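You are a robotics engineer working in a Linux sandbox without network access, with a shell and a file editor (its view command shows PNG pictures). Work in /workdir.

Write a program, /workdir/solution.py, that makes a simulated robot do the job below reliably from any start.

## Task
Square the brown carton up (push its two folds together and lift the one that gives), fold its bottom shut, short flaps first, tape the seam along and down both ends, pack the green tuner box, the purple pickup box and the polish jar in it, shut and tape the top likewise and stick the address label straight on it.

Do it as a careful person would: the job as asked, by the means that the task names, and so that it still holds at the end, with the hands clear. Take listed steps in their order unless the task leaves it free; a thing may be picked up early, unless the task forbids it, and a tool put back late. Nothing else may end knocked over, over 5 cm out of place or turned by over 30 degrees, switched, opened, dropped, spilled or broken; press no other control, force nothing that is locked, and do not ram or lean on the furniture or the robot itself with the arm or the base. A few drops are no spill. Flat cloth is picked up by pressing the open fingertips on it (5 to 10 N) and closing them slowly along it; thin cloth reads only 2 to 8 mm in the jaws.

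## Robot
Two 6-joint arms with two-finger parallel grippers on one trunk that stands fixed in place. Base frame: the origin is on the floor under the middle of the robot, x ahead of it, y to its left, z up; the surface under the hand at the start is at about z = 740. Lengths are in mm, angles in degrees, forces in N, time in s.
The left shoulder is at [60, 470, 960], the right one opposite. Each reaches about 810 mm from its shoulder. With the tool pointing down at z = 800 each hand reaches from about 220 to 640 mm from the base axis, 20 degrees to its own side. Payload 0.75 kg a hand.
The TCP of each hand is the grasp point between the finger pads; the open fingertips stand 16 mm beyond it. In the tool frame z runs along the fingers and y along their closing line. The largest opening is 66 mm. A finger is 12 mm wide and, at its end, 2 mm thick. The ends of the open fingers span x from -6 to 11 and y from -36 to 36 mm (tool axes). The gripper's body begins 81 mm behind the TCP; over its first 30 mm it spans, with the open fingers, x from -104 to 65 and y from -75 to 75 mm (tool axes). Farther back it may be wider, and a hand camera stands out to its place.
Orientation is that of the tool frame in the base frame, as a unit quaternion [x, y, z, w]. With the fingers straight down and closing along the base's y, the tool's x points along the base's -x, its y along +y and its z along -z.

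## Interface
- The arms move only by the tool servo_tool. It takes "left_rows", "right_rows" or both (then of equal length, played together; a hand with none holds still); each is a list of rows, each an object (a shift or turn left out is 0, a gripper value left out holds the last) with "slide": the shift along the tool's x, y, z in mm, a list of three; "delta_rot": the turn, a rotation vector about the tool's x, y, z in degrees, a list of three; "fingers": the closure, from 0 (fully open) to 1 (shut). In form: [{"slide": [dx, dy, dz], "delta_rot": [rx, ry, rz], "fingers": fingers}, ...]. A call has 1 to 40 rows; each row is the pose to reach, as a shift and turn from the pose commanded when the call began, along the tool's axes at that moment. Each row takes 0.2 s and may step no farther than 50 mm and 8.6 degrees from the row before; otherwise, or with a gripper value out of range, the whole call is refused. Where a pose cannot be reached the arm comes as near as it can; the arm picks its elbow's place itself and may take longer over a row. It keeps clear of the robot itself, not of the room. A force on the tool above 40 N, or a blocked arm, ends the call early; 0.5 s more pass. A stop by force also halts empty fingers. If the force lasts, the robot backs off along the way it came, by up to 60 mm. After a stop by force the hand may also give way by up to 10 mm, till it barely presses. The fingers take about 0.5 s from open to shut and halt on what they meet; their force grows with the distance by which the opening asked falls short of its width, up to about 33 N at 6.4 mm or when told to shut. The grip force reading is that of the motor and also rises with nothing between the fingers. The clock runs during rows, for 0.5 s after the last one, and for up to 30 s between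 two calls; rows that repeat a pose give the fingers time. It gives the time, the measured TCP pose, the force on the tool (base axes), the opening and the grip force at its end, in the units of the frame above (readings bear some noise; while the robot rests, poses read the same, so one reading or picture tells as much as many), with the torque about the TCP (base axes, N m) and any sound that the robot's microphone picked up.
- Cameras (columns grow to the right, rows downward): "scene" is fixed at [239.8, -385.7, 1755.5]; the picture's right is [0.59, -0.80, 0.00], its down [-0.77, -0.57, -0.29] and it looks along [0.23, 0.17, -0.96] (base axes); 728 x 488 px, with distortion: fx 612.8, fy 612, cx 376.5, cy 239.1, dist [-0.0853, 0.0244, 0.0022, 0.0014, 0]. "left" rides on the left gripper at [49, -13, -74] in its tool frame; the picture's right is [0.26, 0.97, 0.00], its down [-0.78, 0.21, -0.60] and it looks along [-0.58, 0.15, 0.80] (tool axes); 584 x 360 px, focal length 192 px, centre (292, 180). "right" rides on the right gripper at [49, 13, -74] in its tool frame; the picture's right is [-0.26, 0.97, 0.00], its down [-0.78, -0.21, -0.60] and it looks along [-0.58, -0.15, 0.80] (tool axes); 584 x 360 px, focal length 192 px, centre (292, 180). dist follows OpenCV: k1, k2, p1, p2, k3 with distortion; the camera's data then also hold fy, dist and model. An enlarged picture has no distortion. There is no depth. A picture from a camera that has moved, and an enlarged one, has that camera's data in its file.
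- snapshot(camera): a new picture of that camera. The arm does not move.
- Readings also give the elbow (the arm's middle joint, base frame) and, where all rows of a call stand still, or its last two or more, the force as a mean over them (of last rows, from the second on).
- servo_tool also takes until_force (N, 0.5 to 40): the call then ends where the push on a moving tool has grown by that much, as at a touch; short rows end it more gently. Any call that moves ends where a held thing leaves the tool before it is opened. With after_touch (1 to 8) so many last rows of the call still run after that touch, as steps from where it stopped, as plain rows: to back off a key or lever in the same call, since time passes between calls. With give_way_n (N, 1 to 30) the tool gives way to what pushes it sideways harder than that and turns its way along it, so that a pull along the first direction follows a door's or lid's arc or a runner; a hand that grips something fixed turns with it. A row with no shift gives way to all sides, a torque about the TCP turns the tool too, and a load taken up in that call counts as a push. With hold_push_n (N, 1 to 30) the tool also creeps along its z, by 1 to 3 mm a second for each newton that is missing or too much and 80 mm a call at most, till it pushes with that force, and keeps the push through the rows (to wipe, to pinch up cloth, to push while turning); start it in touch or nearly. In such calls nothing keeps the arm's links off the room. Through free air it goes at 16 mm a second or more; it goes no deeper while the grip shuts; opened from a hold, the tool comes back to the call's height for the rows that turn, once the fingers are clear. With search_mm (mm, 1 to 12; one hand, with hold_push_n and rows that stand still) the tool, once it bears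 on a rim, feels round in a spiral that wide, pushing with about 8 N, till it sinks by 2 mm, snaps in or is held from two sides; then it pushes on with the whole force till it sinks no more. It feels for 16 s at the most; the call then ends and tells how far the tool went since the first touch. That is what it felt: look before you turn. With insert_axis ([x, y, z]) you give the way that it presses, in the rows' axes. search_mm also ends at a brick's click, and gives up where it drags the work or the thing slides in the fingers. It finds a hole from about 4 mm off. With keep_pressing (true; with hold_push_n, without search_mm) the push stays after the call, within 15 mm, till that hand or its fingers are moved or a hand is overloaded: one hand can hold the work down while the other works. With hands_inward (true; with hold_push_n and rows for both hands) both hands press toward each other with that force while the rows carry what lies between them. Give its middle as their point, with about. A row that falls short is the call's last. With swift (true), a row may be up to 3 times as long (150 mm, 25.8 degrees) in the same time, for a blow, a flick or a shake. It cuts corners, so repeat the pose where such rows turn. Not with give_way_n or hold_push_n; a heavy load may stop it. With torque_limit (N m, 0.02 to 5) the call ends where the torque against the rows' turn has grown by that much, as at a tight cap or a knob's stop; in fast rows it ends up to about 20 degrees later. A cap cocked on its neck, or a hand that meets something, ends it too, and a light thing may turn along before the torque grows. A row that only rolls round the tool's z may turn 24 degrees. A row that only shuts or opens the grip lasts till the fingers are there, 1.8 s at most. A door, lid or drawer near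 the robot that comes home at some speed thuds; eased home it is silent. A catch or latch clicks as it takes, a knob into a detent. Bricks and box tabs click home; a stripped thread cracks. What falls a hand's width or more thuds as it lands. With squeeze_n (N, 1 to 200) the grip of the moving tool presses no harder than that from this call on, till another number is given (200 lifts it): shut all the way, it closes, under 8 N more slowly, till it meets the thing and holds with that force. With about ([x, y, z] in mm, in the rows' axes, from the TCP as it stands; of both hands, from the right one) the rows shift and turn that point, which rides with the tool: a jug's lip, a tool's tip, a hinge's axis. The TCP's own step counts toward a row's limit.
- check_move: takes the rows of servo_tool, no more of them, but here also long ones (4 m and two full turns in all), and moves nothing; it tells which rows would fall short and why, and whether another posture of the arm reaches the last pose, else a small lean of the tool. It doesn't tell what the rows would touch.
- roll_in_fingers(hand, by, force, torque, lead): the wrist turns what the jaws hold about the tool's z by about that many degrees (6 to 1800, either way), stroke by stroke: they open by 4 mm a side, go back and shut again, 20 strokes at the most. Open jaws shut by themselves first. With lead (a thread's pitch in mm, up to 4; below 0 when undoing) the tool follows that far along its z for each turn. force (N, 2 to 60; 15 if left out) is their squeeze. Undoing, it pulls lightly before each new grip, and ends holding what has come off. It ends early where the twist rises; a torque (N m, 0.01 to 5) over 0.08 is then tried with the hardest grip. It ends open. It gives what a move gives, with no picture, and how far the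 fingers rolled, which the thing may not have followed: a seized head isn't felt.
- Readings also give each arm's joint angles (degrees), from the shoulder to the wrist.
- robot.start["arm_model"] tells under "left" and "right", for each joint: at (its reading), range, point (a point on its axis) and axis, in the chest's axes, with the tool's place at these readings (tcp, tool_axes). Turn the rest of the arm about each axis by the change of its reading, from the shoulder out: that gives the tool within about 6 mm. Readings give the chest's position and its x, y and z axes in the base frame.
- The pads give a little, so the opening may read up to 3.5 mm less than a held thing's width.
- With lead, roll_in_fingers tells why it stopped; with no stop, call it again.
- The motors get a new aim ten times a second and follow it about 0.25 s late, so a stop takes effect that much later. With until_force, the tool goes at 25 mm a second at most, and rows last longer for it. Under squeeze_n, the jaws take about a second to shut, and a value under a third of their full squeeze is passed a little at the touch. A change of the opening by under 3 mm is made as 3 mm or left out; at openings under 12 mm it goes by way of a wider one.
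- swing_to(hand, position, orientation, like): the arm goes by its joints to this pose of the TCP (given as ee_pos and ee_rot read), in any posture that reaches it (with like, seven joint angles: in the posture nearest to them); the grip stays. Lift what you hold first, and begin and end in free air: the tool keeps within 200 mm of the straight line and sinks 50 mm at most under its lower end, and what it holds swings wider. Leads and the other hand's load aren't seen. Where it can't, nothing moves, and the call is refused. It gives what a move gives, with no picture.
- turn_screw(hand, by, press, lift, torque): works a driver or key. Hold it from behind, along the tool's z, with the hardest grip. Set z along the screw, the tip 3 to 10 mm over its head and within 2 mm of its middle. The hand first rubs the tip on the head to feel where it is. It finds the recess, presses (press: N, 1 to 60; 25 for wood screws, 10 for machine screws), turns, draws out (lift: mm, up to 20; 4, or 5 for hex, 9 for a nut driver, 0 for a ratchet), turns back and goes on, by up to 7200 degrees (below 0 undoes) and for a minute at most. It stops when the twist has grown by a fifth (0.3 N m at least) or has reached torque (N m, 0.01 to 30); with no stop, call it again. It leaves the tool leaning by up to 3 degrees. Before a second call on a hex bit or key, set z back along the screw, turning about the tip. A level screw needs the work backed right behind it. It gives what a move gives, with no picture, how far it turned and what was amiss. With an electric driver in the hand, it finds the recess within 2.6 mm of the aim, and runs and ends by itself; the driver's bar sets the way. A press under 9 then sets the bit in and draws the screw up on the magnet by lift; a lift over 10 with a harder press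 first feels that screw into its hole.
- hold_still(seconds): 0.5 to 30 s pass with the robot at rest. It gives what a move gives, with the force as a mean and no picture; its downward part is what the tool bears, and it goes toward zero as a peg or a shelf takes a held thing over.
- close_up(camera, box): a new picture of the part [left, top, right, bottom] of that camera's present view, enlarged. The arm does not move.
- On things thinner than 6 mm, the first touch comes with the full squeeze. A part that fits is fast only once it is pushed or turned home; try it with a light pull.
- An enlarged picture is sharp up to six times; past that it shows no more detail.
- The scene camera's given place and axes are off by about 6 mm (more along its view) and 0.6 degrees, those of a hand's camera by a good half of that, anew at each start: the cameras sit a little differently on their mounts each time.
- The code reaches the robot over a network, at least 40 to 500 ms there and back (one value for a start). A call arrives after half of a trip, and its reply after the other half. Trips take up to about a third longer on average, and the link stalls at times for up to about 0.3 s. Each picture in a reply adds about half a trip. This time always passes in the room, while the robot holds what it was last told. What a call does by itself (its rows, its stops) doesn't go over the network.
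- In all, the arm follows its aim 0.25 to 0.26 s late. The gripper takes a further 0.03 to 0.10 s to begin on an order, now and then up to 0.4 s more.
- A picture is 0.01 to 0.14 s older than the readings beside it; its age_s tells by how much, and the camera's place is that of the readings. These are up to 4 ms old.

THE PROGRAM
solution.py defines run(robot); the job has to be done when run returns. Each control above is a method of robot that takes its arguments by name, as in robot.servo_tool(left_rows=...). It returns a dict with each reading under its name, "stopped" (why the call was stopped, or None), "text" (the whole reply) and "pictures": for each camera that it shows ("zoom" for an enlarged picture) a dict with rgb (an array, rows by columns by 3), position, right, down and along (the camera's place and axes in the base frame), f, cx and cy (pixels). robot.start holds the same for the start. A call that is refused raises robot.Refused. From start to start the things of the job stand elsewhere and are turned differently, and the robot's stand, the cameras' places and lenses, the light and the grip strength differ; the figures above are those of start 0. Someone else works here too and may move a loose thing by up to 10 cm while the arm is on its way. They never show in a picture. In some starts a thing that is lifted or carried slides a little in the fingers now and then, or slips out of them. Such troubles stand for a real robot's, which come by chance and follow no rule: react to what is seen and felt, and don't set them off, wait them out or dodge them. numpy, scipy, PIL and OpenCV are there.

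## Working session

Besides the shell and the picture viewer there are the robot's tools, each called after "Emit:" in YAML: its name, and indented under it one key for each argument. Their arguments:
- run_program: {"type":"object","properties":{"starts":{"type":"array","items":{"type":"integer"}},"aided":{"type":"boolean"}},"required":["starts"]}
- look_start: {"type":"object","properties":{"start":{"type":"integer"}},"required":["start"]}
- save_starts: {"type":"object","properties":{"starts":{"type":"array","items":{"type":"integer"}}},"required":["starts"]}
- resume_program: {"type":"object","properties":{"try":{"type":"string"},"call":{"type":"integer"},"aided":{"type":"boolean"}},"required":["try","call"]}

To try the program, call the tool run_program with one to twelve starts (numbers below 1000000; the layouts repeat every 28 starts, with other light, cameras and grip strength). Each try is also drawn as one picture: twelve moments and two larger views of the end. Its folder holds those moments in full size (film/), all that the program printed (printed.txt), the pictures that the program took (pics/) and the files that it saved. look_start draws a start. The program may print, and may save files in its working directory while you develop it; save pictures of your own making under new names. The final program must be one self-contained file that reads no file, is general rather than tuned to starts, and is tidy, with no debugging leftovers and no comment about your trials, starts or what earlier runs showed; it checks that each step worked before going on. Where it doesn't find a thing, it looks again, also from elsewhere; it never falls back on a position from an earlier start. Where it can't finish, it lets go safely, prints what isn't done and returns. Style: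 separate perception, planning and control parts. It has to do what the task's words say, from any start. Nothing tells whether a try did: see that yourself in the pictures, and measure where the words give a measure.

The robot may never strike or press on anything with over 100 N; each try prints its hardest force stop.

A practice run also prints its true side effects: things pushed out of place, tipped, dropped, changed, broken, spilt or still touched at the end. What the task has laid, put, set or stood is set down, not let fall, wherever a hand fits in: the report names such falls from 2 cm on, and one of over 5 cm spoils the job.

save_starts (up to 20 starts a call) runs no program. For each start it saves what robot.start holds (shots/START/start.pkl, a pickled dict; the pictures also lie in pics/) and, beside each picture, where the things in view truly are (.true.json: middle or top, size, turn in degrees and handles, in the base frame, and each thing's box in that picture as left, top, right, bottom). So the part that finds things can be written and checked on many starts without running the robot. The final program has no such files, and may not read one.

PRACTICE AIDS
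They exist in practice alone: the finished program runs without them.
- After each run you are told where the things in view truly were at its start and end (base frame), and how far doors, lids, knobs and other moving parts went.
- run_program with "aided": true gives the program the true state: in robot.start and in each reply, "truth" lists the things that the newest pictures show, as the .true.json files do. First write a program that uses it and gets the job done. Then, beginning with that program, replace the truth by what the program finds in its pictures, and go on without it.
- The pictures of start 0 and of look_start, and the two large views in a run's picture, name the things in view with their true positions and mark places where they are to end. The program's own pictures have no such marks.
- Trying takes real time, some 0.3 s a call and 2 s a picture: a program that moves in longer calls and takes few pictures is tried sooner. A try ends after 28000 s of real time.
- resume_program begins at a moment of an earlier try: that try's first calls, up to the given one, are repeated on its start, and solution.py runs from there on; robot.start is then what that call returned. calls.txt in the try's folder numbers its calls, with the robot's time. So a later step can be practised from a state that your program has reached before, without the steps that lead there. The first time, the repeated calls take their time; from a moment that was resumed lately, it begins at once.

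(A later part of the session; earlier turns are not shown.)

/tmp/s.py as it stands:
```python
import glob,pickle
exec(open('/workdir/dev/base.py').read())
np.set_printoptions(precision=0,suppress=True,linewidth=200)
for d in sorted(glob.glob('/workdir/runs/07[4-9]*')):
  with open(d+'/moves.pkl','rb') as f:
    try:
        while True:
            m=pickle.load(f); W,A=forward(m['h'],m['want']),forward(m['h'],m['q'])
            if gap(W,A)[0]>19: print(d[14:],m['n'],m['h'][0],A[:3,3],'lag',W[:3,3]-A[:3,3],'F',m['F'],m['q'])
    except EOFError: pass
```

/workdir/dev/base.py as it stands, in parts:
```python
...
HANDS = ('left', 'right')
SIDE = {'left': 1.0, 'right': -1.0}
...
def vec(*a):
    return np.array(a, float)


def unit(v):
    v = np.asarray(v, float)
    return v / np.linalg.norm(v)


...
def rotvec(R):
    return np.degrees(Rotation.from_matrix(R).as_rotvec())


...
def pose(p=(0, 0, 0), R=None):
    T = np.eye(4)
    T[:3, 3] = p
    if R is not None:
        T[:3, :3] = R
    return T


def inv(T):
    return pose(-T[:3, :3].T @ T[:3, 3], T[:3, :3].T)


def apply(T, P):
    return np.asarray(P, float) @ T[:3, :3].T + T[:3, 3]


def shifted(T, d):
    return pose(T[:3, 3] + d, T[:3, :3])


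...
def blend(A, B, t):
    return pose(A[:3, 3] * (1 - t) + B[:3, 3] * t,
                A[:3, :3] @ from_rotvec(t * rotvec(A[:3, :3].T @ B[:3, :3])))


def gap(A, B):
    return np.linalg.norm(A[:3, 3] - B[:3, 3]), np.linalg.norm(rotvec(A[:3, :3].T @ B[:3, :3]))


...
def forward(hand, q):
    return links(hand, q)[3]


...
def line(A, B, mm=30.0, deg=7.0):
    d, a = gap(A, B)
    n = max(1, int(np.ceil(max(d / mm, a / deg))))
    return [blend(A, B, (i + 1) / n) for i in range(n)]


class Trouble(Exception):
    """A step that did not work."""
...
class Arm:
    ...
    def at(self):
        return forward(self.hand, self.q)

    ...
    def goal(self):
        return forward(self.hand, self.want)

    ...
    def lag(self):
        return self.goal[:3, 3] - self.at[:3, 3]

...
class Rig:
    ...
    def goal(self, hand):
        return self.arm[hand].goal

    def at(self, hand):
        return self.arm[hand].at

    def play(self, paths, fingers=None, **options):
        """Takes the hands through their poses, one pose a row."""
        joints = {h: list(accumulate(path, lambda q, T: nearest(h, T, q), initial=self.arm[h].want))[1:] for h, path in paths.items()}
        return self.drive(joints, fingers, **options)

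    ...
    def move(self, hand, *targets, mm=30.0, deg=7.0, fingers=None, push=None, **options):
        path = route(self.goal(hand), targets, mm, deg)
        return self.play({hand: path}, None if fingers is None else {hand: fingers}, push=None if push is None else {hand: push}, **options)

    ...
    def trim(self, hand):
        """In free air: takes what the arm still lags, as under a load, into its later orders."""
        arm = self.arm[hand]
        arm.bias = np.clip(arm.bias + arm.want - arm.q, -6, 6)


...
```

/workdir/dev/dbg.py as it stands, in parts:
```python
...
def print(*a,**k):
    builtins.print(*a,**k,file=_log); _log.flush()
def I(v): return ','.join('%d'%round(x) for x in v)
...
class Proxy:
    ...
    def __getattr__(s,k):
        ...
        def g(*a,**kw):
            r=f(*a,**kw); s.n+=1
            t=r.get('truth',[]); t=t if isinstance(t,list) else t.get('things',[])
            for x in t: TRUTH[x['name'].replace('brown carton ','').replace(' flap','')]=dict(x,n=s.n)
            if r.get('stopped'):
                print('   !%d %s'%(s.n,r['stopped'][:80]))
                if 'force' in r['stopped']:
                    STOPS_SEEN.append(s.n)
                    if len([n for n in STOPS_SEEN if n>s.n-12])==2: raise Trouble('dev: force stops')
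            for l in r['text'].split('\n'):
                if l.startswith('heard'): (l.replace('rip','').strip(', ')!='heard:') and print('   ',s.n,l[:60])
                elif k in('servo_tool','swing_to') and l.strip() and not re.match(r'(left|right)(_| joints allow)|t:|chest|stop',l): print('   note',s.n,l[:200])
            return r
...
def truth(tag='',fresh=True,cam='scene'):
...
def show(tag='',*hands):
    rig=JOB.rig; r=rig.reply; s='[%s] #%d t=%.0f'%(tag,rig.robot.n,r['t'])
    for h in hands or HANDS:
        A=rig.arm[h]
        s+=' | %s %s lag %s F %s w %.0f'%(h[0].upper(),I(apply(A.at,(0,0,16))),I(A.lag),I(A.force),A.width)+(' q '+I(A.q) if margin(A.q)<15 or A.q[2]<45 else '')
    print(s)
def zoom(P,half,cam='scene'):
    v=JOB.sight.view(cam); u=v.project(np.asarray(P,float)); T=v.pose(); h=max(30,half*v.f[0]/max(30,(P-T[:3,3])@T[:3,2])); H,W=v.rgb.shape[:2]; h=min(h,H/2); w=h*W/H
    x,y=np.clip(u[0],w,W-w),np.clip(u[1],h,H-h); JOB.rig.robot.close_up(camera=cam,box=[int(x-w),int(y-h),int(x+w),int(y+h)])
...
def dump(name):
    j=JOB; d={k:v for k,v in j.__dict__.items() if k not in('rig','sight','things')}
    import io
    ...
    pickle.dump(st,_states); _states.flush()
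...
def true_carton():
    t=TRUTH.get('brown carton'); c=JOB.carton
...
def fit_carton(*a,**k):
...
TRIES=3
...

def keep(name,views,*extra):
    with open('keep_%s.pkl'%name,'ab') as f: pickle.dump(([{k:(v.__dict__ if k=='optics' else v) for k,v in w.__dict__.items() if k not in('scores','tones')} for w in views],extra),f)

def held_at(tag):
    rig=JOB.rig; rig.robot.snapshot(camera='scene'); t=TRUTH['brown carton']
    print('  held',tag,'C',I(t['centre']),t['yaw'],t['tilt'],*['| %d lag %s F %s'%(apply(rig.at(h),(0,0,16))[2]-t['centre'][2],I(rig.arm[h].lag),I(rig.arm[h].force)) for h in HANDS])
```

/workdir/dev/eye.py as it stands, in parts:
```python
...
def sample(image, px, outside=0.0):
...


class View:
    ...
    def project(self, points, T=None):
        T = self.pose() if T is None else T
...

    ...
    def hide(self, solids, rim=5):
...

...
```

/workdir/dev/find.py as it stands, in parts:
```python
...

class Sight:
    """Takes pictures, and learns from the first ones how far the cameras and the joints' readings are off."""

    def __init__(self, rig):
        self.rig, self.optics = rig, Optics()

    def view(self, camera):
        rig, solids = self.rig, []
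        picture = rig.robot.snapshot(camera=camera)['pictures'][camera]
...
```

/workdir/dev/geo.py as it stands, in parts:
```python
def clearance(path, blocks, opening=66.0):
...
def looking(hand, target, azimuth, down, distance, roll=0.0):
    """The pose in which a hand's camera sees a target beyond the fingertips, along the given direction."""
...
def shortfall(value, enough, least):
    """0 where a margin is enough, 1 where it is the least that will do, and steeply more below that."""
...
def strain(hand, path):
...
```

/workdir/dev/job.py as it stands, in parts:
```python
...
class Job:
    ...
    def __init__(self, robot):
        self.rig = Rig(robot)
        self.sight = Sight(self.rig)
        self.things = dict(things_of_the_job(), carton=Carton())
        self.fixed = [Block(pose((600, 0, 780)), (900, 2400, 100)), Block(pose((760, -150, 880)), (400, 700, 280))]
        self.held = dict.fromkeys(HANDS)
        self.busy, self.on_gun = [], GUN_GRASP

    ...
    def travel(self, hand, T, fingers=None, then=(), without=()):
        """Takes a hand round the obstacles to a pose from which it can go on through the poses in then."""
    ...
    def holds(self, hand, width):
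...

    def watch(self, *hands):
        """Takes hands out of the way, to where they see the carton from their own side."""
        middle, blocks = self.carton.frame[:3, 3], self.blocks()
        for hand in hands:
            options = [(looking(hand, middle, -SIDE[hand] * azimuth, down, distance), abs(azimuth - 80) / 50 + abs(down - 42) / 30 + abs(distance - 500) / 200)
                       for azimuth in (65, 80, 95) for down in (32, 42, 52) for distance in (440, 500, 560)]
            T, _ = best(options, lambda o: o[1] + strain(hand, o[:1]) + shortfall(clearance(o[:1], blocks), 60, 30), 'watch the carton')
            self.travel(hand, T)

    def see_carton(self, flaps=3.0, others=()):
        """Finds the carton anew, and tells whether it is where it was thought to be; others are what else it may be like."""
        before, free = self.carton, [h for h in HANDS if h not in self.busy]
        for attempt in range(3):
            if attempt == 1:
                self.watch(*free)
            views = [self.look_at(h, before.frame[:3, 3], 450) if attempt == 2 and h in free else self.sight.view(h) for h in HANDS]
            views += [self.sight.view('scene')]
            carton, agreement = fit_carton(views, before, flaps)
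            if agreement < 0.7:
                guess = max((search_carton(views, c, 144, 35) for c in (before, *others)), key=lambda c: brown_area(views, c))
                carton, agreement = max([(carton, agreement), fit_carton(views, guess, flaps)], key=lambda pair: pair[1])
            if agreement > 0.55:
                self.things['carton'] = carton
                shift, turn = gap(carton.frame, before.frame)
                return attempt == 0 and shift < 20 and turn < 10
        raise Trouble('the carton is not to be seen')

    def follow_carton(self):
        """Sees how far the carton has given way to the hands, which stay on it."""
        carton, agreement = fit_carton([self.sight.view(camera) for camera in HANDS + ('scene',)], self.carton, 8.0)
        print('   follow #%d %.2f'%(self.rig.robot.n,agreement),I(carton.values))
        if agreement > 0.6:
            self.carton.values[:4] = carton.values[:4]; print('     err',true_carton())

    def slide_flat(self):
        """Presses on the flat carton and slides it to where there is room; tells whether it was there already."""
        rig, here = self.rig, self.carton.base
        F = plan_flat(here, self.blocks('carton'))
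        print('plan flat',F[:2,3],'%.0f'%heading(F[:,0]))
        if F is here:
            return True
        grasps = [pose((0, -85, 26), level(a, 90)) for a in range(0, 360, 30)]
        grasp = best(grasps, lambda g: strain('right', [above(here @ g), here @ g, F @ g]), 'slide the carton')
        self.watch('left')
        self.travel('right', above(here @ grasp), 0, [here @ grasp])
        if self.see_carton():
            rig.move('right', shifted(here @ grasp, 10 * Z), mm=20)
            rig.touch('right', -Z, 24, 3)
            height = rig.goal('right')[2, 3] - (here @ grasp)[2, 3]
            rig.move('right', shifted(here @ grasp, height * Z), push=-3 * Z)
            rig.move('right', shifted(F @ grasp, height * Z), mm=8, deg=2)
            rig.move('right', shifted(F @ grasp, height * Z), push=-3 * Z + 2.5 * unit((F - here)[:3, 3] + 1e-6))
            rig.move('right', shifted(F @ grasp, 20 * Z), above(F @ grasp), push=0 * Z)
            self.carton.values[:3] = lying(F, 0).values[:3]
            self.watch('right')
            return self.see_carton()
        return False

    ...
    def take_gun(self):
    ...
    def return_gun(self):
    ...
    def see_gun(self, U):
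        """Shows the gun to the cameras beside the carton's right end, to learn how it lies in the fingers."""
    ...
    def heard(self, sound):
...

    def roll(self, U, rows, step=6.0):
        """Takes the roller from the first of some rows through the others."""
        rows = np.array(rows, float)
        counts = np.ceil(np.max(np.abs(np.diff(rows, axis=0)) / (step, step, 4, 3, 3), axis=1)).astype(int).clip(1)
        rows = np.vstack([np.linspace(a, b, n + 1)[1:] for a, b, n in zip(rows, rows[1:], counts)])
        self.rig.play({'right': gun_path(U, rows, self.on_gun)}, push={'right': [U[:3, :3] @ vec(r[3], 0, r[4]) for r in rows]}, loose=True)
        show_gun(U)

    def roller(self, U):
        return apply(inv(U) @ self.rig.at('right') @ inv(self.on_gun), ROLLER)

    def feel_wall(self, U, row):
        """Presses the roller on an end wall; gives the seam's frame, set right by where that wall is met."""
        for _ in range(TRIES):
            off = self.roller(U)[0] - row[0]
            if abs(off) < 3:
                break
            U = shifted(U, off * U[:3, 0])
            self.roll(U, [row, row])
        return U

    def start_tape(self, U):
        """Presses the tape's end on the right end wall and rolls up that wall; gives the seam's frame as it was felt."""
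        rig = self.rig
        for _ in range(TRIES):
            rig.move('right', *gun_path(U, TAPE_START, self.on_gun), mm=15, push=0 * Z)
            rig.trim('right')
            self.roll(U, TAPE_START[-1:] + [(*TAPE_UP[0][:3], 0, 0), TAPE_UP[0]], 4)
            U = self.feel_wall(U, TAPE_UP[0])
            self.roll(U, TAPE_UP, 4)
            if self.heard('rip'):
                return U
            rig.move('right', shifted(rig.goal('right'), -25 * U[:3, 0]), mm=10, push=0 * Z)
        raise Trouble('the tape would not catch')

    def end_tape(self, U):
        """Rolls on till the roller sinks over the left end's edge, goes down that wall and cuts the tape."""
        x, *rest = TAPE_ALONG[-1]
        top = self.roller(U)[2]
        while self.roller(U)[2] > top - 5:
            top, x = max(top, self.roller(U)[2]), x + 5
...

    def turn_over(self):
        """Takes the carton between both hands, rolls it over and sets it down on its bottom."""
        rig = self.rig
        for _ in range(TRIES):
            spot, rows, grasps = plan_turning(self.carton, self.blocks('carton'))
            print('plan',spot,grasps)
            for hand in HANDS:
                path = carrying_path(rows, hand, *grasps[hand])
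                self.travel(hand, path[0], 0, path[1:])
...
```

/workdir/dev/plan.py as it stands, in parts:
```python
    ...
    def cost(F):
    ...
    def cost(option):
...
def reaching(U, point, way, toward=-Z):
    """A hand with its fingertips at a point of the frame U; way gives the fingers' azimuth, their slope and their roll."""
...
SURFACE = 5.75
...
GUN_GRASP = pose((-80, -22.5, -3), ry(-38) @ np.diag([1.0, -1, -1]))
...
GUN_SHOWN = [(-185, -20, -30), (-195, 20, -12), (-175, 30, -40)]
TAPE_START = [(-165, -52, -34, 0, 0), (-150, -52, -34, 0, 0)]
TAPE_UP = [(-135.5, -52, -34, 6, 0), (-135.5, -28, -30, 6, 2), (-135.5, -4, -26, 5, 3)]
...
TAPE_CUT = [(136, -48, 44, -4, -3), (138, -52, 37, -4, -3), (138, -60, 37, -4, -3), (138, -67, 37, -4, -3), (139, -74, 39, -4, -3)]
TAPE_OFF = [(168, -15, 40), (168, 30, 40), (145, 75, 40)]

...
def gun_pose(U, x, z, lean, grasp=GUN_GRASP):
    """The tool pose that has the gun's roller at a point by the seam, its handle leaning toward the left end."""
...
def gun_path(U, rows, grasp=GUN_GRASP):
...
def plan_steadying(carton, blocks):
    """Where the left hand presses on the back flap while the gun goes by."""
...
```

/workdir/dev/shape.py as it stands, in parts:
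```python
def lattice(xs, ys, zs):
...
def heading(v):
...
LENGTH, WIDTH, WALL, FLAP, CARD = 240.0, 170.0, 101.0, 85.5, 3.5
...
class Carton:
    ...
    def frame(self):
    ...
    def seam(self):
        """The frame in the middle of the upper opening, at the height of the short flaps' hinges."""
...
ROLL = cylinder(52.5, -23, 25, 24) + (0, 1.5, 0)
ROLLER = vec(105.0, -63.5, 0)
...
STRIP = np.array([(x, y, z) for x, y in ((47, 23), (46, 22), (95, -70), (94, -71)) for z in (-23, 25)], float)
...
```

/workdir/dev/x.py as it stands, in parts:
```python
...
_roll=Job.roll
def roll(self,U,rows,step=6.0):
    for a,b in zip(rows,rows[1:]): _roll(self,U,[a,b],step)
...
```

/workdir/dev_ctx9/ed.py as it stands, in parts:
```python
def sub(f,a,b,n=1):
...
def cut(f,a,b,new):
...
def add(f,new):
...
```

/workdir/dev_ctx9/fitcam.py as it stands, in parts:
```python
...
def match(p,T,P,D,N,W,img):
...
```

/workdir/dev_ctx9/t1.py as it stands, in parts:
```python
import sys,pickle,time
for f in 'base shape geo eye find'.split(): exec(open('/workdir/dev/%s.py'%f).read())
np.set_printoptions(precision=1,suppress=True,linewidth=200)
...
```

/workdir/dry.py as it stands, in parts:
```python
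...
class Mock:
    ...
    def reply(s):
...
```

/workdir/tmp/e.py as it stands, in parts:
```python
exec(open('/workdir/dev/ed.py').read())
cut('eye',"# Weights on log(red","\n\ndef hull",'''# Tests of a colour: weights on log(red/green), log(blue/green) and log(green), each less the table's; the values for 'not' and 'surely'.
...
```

View /workdir/tmp/m.jpg

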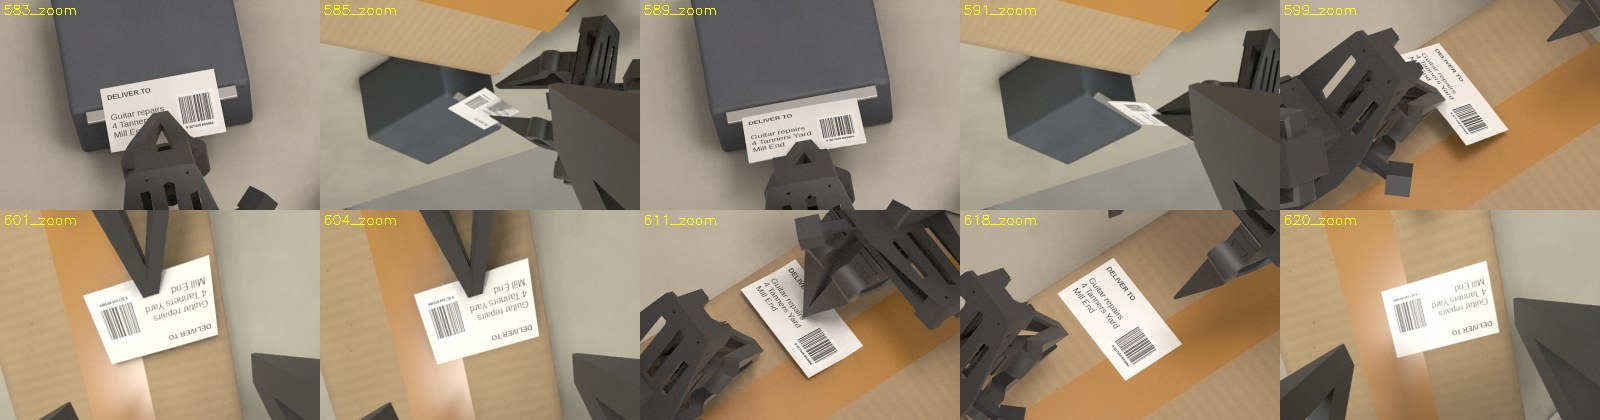

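```bash
cd /workdir; cp -r dev dev_ctx16; cat dev/ed.py; python3 - <<'E'
import re
s=open('dev/job.py').read()
# strip debugging from the job
out=[]
for l in s.split('\n'):
    t=l.strip()
    if re.match(r'(print|show|truth|show_gun|zoom)\(',t): continue
    l=re.sub(r'; (show|truth|print|zoom|keep|held_at|rig\.robot\.snapshot)\(.*$','',l)
    out.append(l)
open('dev/job.py','w').write('\n'.join(out))
for f in ('base','plan','find'):
    s=open('dev/%s.py'%f).read()
    print(f,[l.strip()[:50] for l in s.split('\n') if 'print(' in l])
    open('dev/%s.py'%f,'w').write('\n'.join(l for l in s.split('\n') if not l.strip().startswith('print(')))
E
diff dev_ctx16/job.py dev/job.py | grep '^>' | cut -c1-140 | tail -22; grep -n "print\|show\|truth\|zoom\|TRUTH" dev/{base,shape,eye,find,geo,plan,job}.py | cut -c1-150; cat dry.py | head -60; sed -n '/^def shortfall/,$p' dev/geo.py
```

```text
def sub(f,a,b,n=1):
    f='/workdir/dev/'+f+'.py'; s=open(f).read(); assert s.count(a)>=1,(f,a); open(f,'w').write(s.replace(a,b) if n==0 else s.replace(a,b,n))
def cut(f,a,b,new):
    f='/workdir/dev/'+f+'.py'; s=open(f).read(); i=s.index(a); j=len(s) if b is None else s.index(b,i); open(f,'w').write(s[:i]+new+s[j:])
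def add(f,new):
    open('/workdir/dev/'+f+'.py','a').write(new)
base ["print('   nearest', hand, I(found.fun[:6]), I(foun"]
plan ["print('plan work', spot, '%.1f' % cost(spot))"]
find ["print('   gunfit',*['%s %d %.2f;'%(I(m.values),m.s"]
>             views = [self.sight.view(camera) for camera in ('scene', 'left')]
>         U = shifted(U, (self.roller(U)[0] - TAPE_DOWN[0][0]) * U[:3, 0])
>         U = self.feel_wall(U, TAPE_DOWN[2])
>         self.roll(U, TAPE_DOWN[2:], 4)
>         U = self.start_tape(U)
>         self.roll(U, TAPE_UP[-1:] + TAPE_OVER)
>         rig.move('left', reaching(U, np.add(point, (0, 0, -2)), way), mm=2, push=-16 * Z)
>         self.roll(U, TAPE_OVER[-1:] + TAPE_ALONG, 7)
>         self.watch(*HANDS)
>         rig.play({h: paths[h][:1] * 4 for h in HANDS}, push={h: SQUEEZE * inward[h][0] for h in HANDS})
>             rig.play({h: paths[h][a:b] for h in HANDS}, push={h: SQUEEZE * inward[h][a:b] for h in HANDS}, loose=True)
>             rig.both(*(shifted(paths[h][-1], height * Z) for h in HANDS), mm=4, loose=True)
>             self.put('right', path[-1])
>             inside.append(standing_block(F, ITEMS[name]))
>             rig.move('left', path[2], mm=6)
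>             rig.grip('left', 1)
>             rig.move('left', *path[3:5], mm=3, loose=True)
>             rig.move('left', path[5], mm=10, loose=True)
>         rig.trim('left'); rig.move('left', path[1])
>         rig.move('left', *path[2:5], mm=2.5, loose=True)
>         rig.move('left', path[5], mm=3, loose=True)
>         rig.move('right', reaching(F, (12, 0, 90), way), fingers=0, loose=True)
dev/find.py:51:    """Where, within reach of the middle, the views best show the thing's patches; and how well, up to 1."""
dev/find.py:92:    """The leaflet's foot shows its distance and its turn; where it stands along that line is told by its outline."""
dev/find.py:102:    """How much of a carton's outline, in mm², the views show to be brown, less what they show not to be."""
#!/usr/bin/env python3
"""dry.py [layouts]: kinematic run with an obliging world"""
import os,sys,json,glob,time; os.chdir('/workdir/tmp')
g={'__name__':'sol'}; exec(open('/workdir/solution.py').read(),g)
np,pickle,base64=g['np'],g['pickle'],g['base64']
LAY=pickle.load(open('/workdir/tmp/layouts.pkl','rb'))
D=pickle.load(open('/workdir/shots/4/start.pkl','rb'))
class Mock:
    def __init__(s):
        s.t=0; s.pics=D['pictures']
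        if g['RESUME']:
            st=pickle.loads(base64.b64decode(g['RESUME'])); s.sent={h:st['arms'][h]['sent'] for h in g['HANDS']}; s.q={h:st['arms'][h]['read'] for h in g['HANDS']}
        else:
            s.q={h:np.delete(np.array(D[h+'_joint angles']),2) for h in g['HANDS']}; s.sent={h:g['forward'](h,s.q[h]) for h in g['HANDS']}
        s.start=s.reply()
    def reply(s):
        r={'t':s.t,'stopped':None,'text':'','pictures':dict(s.pics,zoom=s.pics['scene'])}
        for h in g['HANDS']: r.update({h+'_joint angles':np.insert(s.q[h],2,0),h+'_force':[0,0,0],h+'_torque':[0,0,0],h+'_grip_width':22.0,h+'_ee_pos':g['forward'](h,s.q[h])[:3,3]})
        return r
    def servo_tool(s,**k):
        s.t+=0.2*max(len(k.get(h+'_rows',[])) for h in g['HANDS'])+0.8; return s.reply()
    def snapshot(s,**k): return {k:v for k,v in s.reply().items() if k in('pictures','text','stopped')}
    close_up=snapshot
    def swing_to(s,**k): return s.reply()
    def hold_still(s,**k): return s.reply()
_drive=g['Rig'].drive
def drive(self,*a,**k):
    r=_drive(self,*a,**k)
    for h,A in self.arm.items(): A.read=A.want-A.offset; self.robot._r.q[h]=A.read
    return r
g['Rig'].drive=drive
_swing=g['Rig'].swing
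def swing(self,h,q):
    self.robot._r.q[h]=q-self.arm[h].offset; r=_swing(self,h,q); self.arm[h].read=q-self.arm[h].offset; return r
g['Rig'].swing=swing
class Blind:
    def __getattr__(s,k): return lambda *a,**kw: None
def locate(views,thing,*a):
    if thing.values is None: thing.values=np.array(LAY[L][thing.name],float)
    return True
g.update(locate=locate,search=lambda v,t,*a:(np.array(LAY[L][t.name],float),1),zoom=lambda *a,**k:None)
g['Sight'].view=lambda s,*a,**k:Blind(); g['Sight'].calibrate=lambda *a:1; g['Job'].holds=lambda *a:True
if os.path.exists('/workdir/dev/dry_more.py'): exec(open('/workdir/dev/dry_more.py').read())
bad=0
for L in (range(28) if sys.argv[1:]==['all'] else [int(a) for a in sys.argv[1:]] or [4]):
    m=Mock(); t=time.time(); g['_log'].seek(0); g['_log'].truncate()
    try: g['run'](m); print('dry ok',L,'t=%.0f cpu %.0f'%(m.t,time.time()-t),*[l.strip() for l in open('log.txt') if l.startswith('plan')])
    except Exception as e:
        import traceback; bad=1
        print(L,[l for l in open('log.txt') if l.startswith('FAILED')][-1:] if type(e).__name__=='Trouble' else ''.join(traceback.format_exc().splitlines(True)[-8:])[-600:],*[l.strip() for l in open('log.txt') if l.startswith('plan')])
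sys.exit(bad)
def shortfall(value, enough, least):
    """0 where a margin is enough, 1 where it is the least that will do, and steeply more below that."""
    return (max(enough - value, 0) / (enough - least)) ** 2


def strain(hand, path):
    return shortfall(ease(hand, path), 20, 3)


def best(options, cost, what, limit=4.0):
    """The option of the least cost, which has to be under the limit."""
    value, option = min(((cost(o), o) for o in options), key=lambda pair: pair[0], default=(np.inf, None))
    if value > limit:
        raise Trouble('no way to %s' % what)
    return option
```

```bash
cd /workdir; for s in 12 44 10; do echo == $s; sed -n 70,104p runs/079_start$s/log.txt | grep "~\|felt\|edge\|  wall\|see " | cut -c1-110; done; echo; sed -n 181,212p runs/079_start12/log.txt | grep "~\|see " | cut -c1-110; sed -n 76,100p runs/079_start10/log.txt | grep "gun #"
```

```text
== 12
     ~ close_flaps done #246 t=457 cpu 8: C 313,-234,876 y-56.0 t90; wall 88; Blrfb 90,90,90,90; Tlrfb -1,0,-,
   see #250 0.86 386,-187,34,89,90,90,90,90 err -1,0,0,1
     ~  C 314,-234,876 y-56.0 t90; wall 88; Blrfb 90,-,90,90; Tlrfb -1,0,3,2
   felt 15,0,0
     ~  C 314,-234,876 y-56.0 t90; wall 88; Blrfb 90,-,90,90; Tlrfb -1,0,3,2
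     ~  C 303,-227,876 y-59.0 t90; wall 88; Blrfb 90,-,90,90; Tlrfb -1,0,3,1
   edge 5,0,0
   wall 5,0,0
     ~  C 303,-228,876 y-59.0 t90; wall 88; Blrfb 90,-,90,90; Tlrfb -1,0,3,1
     ~ tape done #305 t=568 cpu 2: C 303,-228,876 y-59.0 t90; wall 88; Blrfb 90,90,90,90; Tlrfb -1,0,-,-
   see #310 0.77 379,-183,30,89,90,91,90,91 err -1,1,-1,0
     ~  C 302,-227,876 y-59.0 t90; wall 88; Blrfb 90,90,90,90; Tlrfb -1,0,-,1
== 44
     ~ close_flaps done #232 t=394 cpu 8: C 313,-247,876 y-53.0 t90; wall 87; Blrfb 90,90,90,90
   see #236 0.97 388,-195,38,88,90,91,90,91 err 2,2,1,1
     ~  C 313,-247,876 y-53.0 t90; wall 87; Blrfb 90,90,90,90
   felt 7,0,0
     ~  C 314,-246,876 y-53.0 t90; wall 87; Blrfb 90,90,90,90; Tlrfb 0,-,-1,-
     ~  C 302,-239,876 y-56.0 t90; wall 87; Blrfb 90,90,90,90
   edge 13,0,0
   wall 13,0,0
     ~  C 302,-239,876 y-56.0 t90; wall 87; Blrfb 90,90,90,90
     ~ tape done #293 t=496 cpu 2: C 302,-239,876 y-56.0 t90; wall 87; Blrfb 90,90,90,90
   see #298 0.72 380,-191,33,88,90,91,90,92 err 2,1,-1,0
== 10
     ~ close_flaps done #237 t=417 cpu 8: C 298,-228,876 y-61.0 t90; wall 91; Blrfb 90,90,90,90
   see #241 0.94 372,-182,28,91,90,90,90,91 err -3,0,-1,0
     ~  C 298,-227,876 y-61.0 t90; wall 90; Blrfb 90,90,90,90
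   felt 4,0,0
     ~  C 297,-227,876 y-61.0 t90; wall 90; Blrfb 90,90,90,90; Tlrfb 0,0,-1,-
     ~  C 298,-227,876 y-61.0 t90; wall 90; Blrfb 90,90,90,90
   edge -4,0,0
   wall -4,0,0
     ~  C 298,-227,876 y-61.0 t90; wall 90; Blrfb 90,90,90,90
     ~ tape done #293 t=518 cpu 2: C 298,-227,876 y-61.0 t90; wall 90; Blrfb 90,90,90,90
   see #298 0.83 371,-183,28,92,90,90,90,91 err -4,0,-1,2
     ~  C 294,-226,876 y-63.0 t90; wall 90; Blrfb -,90,90,90; Tlrfb 0,0,0,1

     ~ close_flaps done #504 t=905 cpu 9: C 473,-128,792 y-42.0 t90; wall 88; Blrfb 89,89,90,90; Tlrfb 90,90,9
   see #508 0.94 415,-191,48,90,90,90,90,91 err 3,1,0,2
     ~  C 473,-128,792 y-42.0 t90; wall 88; Blrfb 89,-,90,90; Tlrfb 90,-,90,90
     ~  C 473,-128,792 y-42.0 t90; wall 88; Blrfb 89,-,90,90; Tlrfb 90,-,90,90
     ~  C 472,-127,792 y-43.0 t90; wall 88; Blrfb 89,-,90,90; Tlrfb 90,-,90,90
     ~  C 472,-127,792 y-43.0 t90; wall 88; Blrfb 89,-,90,-; Tlrfb 90,90,90,90
     ~ tape done #561 t=1011 cpu 2: C 472,-127,792 y-43.0 t90; wall 88; Blrfb 89,-,90,-; Tlrfb 90,90,90,90
  gun #254 -131,0,-51 phi -34 lag -4,0,0 F -13,-9,-6 w 22 
  gun #255 -133,1,-52 phi -34 lag -3,-1,-1 F -15,-8,-6 w 22 
  gun #256 -130,-2,0 phi -27 lag -4,1,-3 F -8,-1,-11 w 22 rip
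  gun #257 25,4,17 phi -13 lag -3,-5,1 F -2,4,2 w 22 rip
  gun #262 108,3,13 phi 56 lag -3,-4,0 F -15,8,-3 w 22 rip
  gun #264 113,3,13 phi 56 lag -3,-4,-1 F -17,8,-3 w 22 
  gun #265 121,3,10 phi 56 lag -5,-5,1 F -15,9,-4 w 22 
  gun #266 128,3,5 phi 55 lag -5,-4,5 F -18,10,-8 w 22 
  gun #267 138,2,-16 phi 59 lag 1,-2,-1 F 6,-1,1 w 22 
  gun #268 137,1,-52 phi 55 lag 0,-1,4 F 22,-10,-6 w 22 
  gun #271 137,2,-53 phi 43 lag 1,-1,4 F 20,-9,-4 w 22 
```

```bash
cd /workdir; cat > tmp/ed1.py <<'E'
exec(open('/workdir/dev/ed.py').read())
cut('plan','TAPE_START = ','TAPE_OFF','''TAPE_START = [(-165, -46, -43, 0, 0), (-150, -46, -43, 0, 0)]
TAPE_UP = [(-135.5, -46, -43, 6, 0), (-135.5, -22, -43, 7, 2), (-135.5, 2, -42, 7, 3)]
TAPE_OVER = [(-134, 14, -38, 5, 4), (-130, 24, -30, 3, 4), (-115, 25, -20, 3, 0), (-100, 18, -12, 3, -8), (-40, 17, -12, 3, -10), (20, 17, -12, 3, -10)]
TAPE_ALONG = [(45, 17, -4, 3, -10), (75, 16, 18, 3, -10), (100, 13, 42, 2, -9), (110, 11, 50, 1, -9)]
TAPE_DOWN = [(135.5, 2, 57, -3, -5), (135.5, -10, 60, -8, -3), (135.5, -30, 60, -8, -3), (135.5, -46, 56, -8, -3)]
TAPE_CUT = [(136, -47, 44, -5, -3), (138, -52, 37, -4, -3), (138, -60, 37, -4, -3), (138, -67, 37, -4, -3), (139, -74, 39, -4, -3)]
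''')
cut('job','    def watch(self','    def see_carton','''    def face(self, hand, azimuth, down):
        """Takes a hand to where its camera sees the carton, as nearly along this way as there is room."""
        middle, blocks = self.carton.frame[:3, 3], self.blocks()
        options = [(looking(hand, middle, azimuth + a, down + b, 500 + c), abs(a) / 50 + abs(b) / 30 + abs(c) / 200)
                   for a in (-30, -15, 0, 15, 30) for b in (-10, 0, 10) for c in (-120, -60, 0, 60)]
        T, _ = best(options, lambda o: o[1] + strain(hand, o[:1]) + shortfall(clearance(o[:1], blocks), 60, 30), 'watch the carton')
        self.travel(hand, T)

    def watch(self, *hands):
        """Takes hands out of the way, to where they see the carton from their own side."""
        for hand in hands:
            self.face(hand, -80 * SIDE[hand], 42)

''')
sub('job',"                self.things['carton'] = carton\n","                self.things['carton'], self.views = carton, views\n")
sub('job',"self.busy, self.on_gun = [], GUN_GRASP","self.busy, self.views, self.on_gun = [], [], GUN_GRASP")
cut('job','    def follow_carton','    def slide_flat','''    def follow_carton(self, *hiding):
        """Sees how far the carton has given way to the hands, which stay on it."""
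        views = [self.sight.view(camera) for camera in HANDS + ('scene',)]
        for view in views:
            view.hide(hiding)
        carton, agreement = fit_carton(views, self.carton, 8.0 if self.carton.values[4:].min() < 80 else 2.0)
        if agreement > 0.6:
            self.carton.values[:4] = carton.values[:4]

''')
cut('job','    def roll(self','    def turn_over','''    def roll(self, U, rows, step=6.0):
        """Takes the roller through some rows."""
        arm, tool = self.rig.arm['right'], pose(-ROLLER) @ self.on_gun
        path, pushes = [arm.goal @ inv(tool)], [arm.push]
        for x, z, lean, along, up in rows:
            T, push = gun_pose(U, x, z, lean, pose(ROLLER)), U[:3, :3] @ vec(along, 0, up)
            n = max(len(line(path[-1], T, step, 4)), int(np.linalg.norm(push - pushes[-1]) / 3) + 1)
            path += [blend(path[-1], T, (i + 1) / n) for i in range(n)]
            pushes += list(np.linspace(pushes[-1], push, n + 1)[1:])
        self.rig.play({'right': [T @ tool for T in path[1:]]}, push={'right': pushes[1:]}, loose=True)

    def roller(self, U):
        return apply(inv(U) @ self.rig.at('right') @ inv(self.on_gun), ROLLER)

    def feel_wall(self, U, row, tolerance):
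        """Presses the roller on an end wall; gives the seam's frame, set right by where that wall is met."""
        self.roll(U, [row], 4)
        for _ in range(TRIES):
            off = self.roller(U)[0] - row[0]
            if abs(off) < tolerance:
                break
            U = shifted(U, off * U[:3, 0])
            self.roll(U, [row], 4)
        return U

    def start_tape(self, U):
        """Presses the tape's end on the right end wall, and rolls up that wall and onto the seam."""
        rig = self.rig
        rig.move('right', *gun_path(U, TAPE_START, self.on_gun), mm=15, push=0 * Z)
        rig.trim('right')
        self.roll(U, [(*TAPE_UP[0][:3], 0, 0)], 4)
        for _ in range(TRIES):
            U = self.feel_wall(U, TAPE_UP[0], 5)
            self.roll(U, TAPE_UP[1:], 4)
            if self.heard('rip'):
                return self.roll(U, TAPE_OVER)
            U = shifted(U, 3 * U[:3, 0])
        raise Trouble('the tape would not catch')

    def end_tape(self, U):
        """Rolls on till the roller sinks over the left end's edge, goes down that wall and cuts the tape."""
        self.roll(U, TAPE_ALONG[1:], 7)
        x, *rest = TAPE_ALONG[-1]
        top = self.roller(U)[2]
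        while self.roller(U)[2] > top - 4.5 and x < 150:
            top, x = max(top, self.roller(U)[2]), x + 4
            self.roll(U, [(x, *rest)])
        U = shifted(U, (self.roller(U)[0] - TAPE_DOWN[0][0]) * U[:3, 0])
        for _ in range(TRIES):
            self.roll(U, TAPE_DOWN[:1], 4)
            U = self.feel_wall(U, TAPE_DOWN[1], 3)
            self.roll(U, TAPE_DOWN[2:], 4)
            if self.heard('rip'):
                break
            U = shifted(U, -3 * U[:3, 0])
        for row in TAPE_CUT:
            self.roll(U, [row])
            if self.heard('snap'):
                break
        self.rig.move('right', shifted(self.rig.goal('right'), 25 * U[:3, 0] + 10 * Z), push=0 * Z, mm=8)
        self.rig.move('right', *gun_path(U, TAPE_OFF, self.on_gun), mm=20)
        self.rig.arm['right'].bias[:] = 0

    def steady(self, point, way):
        """The left hand, from the seam or from afar, presses on the back flap beside the gun's way."""
        rig = self.rig
        over, near, on = (reaching(self.carton.seam, np.add(point, d), way) for d in ((20, -10, 25), (0, 0, 6), (0, 0, -2)))
        if 'left' in self.busy:
            rig.move('left', shifted(rig.goal('left'), 20 * Z + 25 * self.carton.seam[:3, 0]), push=0 * Z, mm=15)
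        else:
            self.travel('left', shifted(over, 40 * Z), 1, [on])
            self.busy.append('left')
        rig.move('left', over, near, fingers=1)
        rig.move('left', on, mm=2, push=-16 * Z)

    def lay_tape(self):
        """Draws a strip from the right end wall to the left one. Where the left hand is on the seam, it stays till the tape holds."""
        rig, U, on_seam = self.rig, self.carton.seam, 'left' in self.busy
        steadying = plan_steadying(self.carton, self.blocks('carton'))
        self.take_gun()
        self.travel('right', gun_pose(U, *GUN_SHOWN[0]), then=gun_path(U, TAPE_START + TAPE_OVER + TAPE_ALONG), without=['tape gun'])
        self.see_gun(U)
        if not on_seam:
            self.steady(*steadying)
        self.start_tape(U)
        if on_seam:
            self.steady(*steadying)
        self.roll(U, TAPE_ALONG[:1])
        self.follow_carton(apply(rig.at('right') @ inv(self.on_gun), ROLL), apply(rig.at('right') @ inv(self.on_gun), STRIP))
        self.end_tape(self.carton.seam)
        self.busy.remove('left')
        rig.move('left', shifted(rig.goal('left'), 50 * Z), push=0 * Z)
        self.return_gun()

    def tape(self):
        """Tapes the seam, till the cameras see the tape all along it and down both ends."""
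        self.watch('right')
        self.see_carton()
        for _ in range(3):
            self.lay_tape()
            for hand in HANDS:
                self.face(hand, heading(-SIDE[hand] * self.carton.seam[:3, 0]), 32)
            self.see_carton(1.0)
            if tape_is_whole(self.views, self.carton):
                return
        raise Trouble('the tape does not cover the seam and both ends')

''')
sub('find','class Sight:','''def tape_shown(views, points, across, normal):
    """For some points on a face of the carton: how much warmer in colour than the card beside them they look at best; nan if unseen."""
    shown = np.full(len(points), np.nan)
    for view in views:
        px = view.project(points[:, None] + np.outer((-8, -3, 3, 8, -58, -48, 48, 58), across))
        warmth = sample(view.tones, px) @ (1, -1, 0)
        more = np.minimum(warmth[:, :2].mean(1), warmth[:, 2:4].mean(1)) - np.median(warmth[:, 4:], axis=1)
        facing = unit(view.pose()[:3, 3] - points.mean(0)) @ normal > 0.3
        shown = np.fmax(shown, np.where(facing & ~sample(view.hidden, px, 1).any(1), more, np.nan))
    return shown


def tape_is_whole(views, carton):
    """Whether the views show no bare card on the seam, nor below its ends."""
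    U, end = carton.seam, LENGTH / 2 + CARD
    faces = [(lattice(np.linspace(-110, 110, 12), (0,), (SURFACE,)), Z)] + [(lattice((k * end,), (0,), (-10, -18, -26, -34)), k * X) for k in (1, -1)]
    return not any((tape_shown(views, apply(U, points), U[:3, 1], U[:3, :3] @ normal) < 0.1).any() for points, normal in faces)


class Sight:''')
E
python3 tmp/ed1.py; grep -n "^SURFACE\|^FLOOR" dev/*.py
python3 - <<'E'
s=open('/workdir/dev/dbg.py').read()
i=s.index('TRIES=3')
s=s[:i]+'''TRIES=4
def keep(name,views,*extra):
    with open('keep_%s.pkl'%name,'ab') as f: pickle.dump(([{k:(v.__dict__ if k=='optics' else v) for k,v in w.__dict__.items() if k not in('scores','tones')} for w in views],extra),f)
AIDED=lambda: bool(TRUTH)
def wrap(name,after,cls=Job):
    f=getattr(cls,name)
    def g(self,*a,**k):
        r=f(self,*a,**k); after(self,r,*a); return r
    setattr(cls,name,g)
def fmt(x):
    if isinstance(x,(tuple,list)): return '('+' '.join(fmt(v) for v in x)+')'
    if isinstance(x,dict): return fmt(list(x.values()))
    if isinstance(x,np.ndarray): return I(x[:3,3]) if x.shape==(4,4) else I(x.ravel()[:8])
    return '%.3g'%x if isinstance(x,(float,int)) else str(x)
_best=best
def best(options,cost,what,limit=4.0):
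    r=_best(options,cost,what,limit)
    if what not in('look','watch the carton','reach the platform') and sys._getframe(2).f_code.co_name!='cost': print('plan',what[:18],fmt(r)[:70],'%.1f'%cost(r))
    return r
_nearest=nearest
def nearest(hand,T,q):
    r=_nearest(hand,T,q); d=gap(forward(hand,r),T)
    if d[0]>3 or d[1]>2: print('   nearest',hand,I(d),I(r))
    return r
for _n,_h in dict(lift_fold=(),bend_corners=('right',),pull_square=(),fold_right=('right',),pin_right=('right',),fold_left=('left',),fold_back=(),fold_front=('left',),steady=('left',),take_gun=('right',)).items():
    wrap(_n,lambda j,r,*a,n=_n,h=_h:(show(n,*h),AIDED() and truth()))
wrap('put',lambda j,r,h,*a:show('put',h))
wrap('press_down',lambda j,r,h,*a:print('   press',h[0],I(j.rig.arm[h].lag),'%.0f'%-j.rig.arm[h].push[2]))
wrap('follow_carton',lambda j,r,*a:(print('   follow #%d'%j.rig.robot.n,LAST[-1],I(j.carton.values),'err',true_carton())))
def show_gun(j,r,U,*a):
    rig=j.rig; A=rig.arm['right']; g=inv(U)@A.at@inv(j.on_gun)
    print('  gun #%d U%s %s phi %.0f lag %s w %.0f'%(rig.robot.n,I([(U-j.carton.seam)[:3,3]@U[:3,0]]),I(apply(g,ROLLER)),np.degrees(np.arctan2(-g[0,0],-g[2,0])),I(A.lag@U[:3,:3]),A.width),*re.findall('rip|snap',''.join(re.findall('heard:.*',rig.reply['text']))))
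wrap('roll',show_gun)
_fit_gun=fit_gun
def fit_gun(views,hand,grasp):
    r=_fit_gun(views,hand,grasp); D=r[0]@inv(grasp); D=inv(r[0])@grasp; print('   gunfit',I(D[:3,3]),I(rotvec(D[:3,:3])),'%.2f'%r[1]); return r
_whole=tape_is_whole
def tape_is_whole(views,c):
    U=c.seam; r=_whole(views,c); J=lambda v:I(np.nan_to_num(100*v,nan=-99))
    print('  TAPE',r,*['%s %s'%(n,J(tape_shown(views,apply(U,lattice((k*123.5,),(0,),np.arange(-4,-70,-8))),U[:3,1],k*U[:3,0]))) for n,k in(('R',-1),('L',1))],'T min',J(tape_shown(views,apply(U,lattice(np.linspace(-114,114,13),(0,),(5.75,))),U[:3,1],Z).min(keepdims=True)))
    keep('tape',views,c.values,c.z)
    if type(JOB.rig.robot._r).__name__!='Mock': zoom(apply(U,(125,0,-20)),90,'left'); zoom(apply(U,(-125,0,-20)),90,'right')
    return r
'''
s=s.replace("if l.startswith('heard'): (l.replace('rip','').strip(', ')!='heard:') and print","if l.startswith('heard'): (l.replace('rip','').replace('snap','').strip(', ')!='heard:') and print")
open('/workdir/dev/dbg.py','w').write(s)
E
cat dev/dry_more.py
```

```text
dev/plan.py:198:SURFACE = 5.75
dev/plan.py:448:FLOOR = TABLE + 8.3
g['fit_carton']=lambda v,c,*a:(g['Carton'](c.values,c.z),1)
def _ll(views,t,*a): t.values=np.array(LAY[L]['leaflet'],float)
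g['locate_leaflet']=_ll
def _touch(self,hand,way,distance,*a):
    self.move(hand,g['shifted'](self.goal(hand),g['unit'](way)*(distance*0.4))); return True
g['Rig'].touch=_touch
g['fit_gun']=lambda v,h,grasp:(grasp,1)
g['Job'].heard=lambda *a:True
g['keep']=g['held_at']=lambda *a:None
_roller=g['Job'].roller
def roller(self,U):
    p=_roller(self,U); p[2]-=10*(p[0]>126); return p
g['Job'].roller=roller
```

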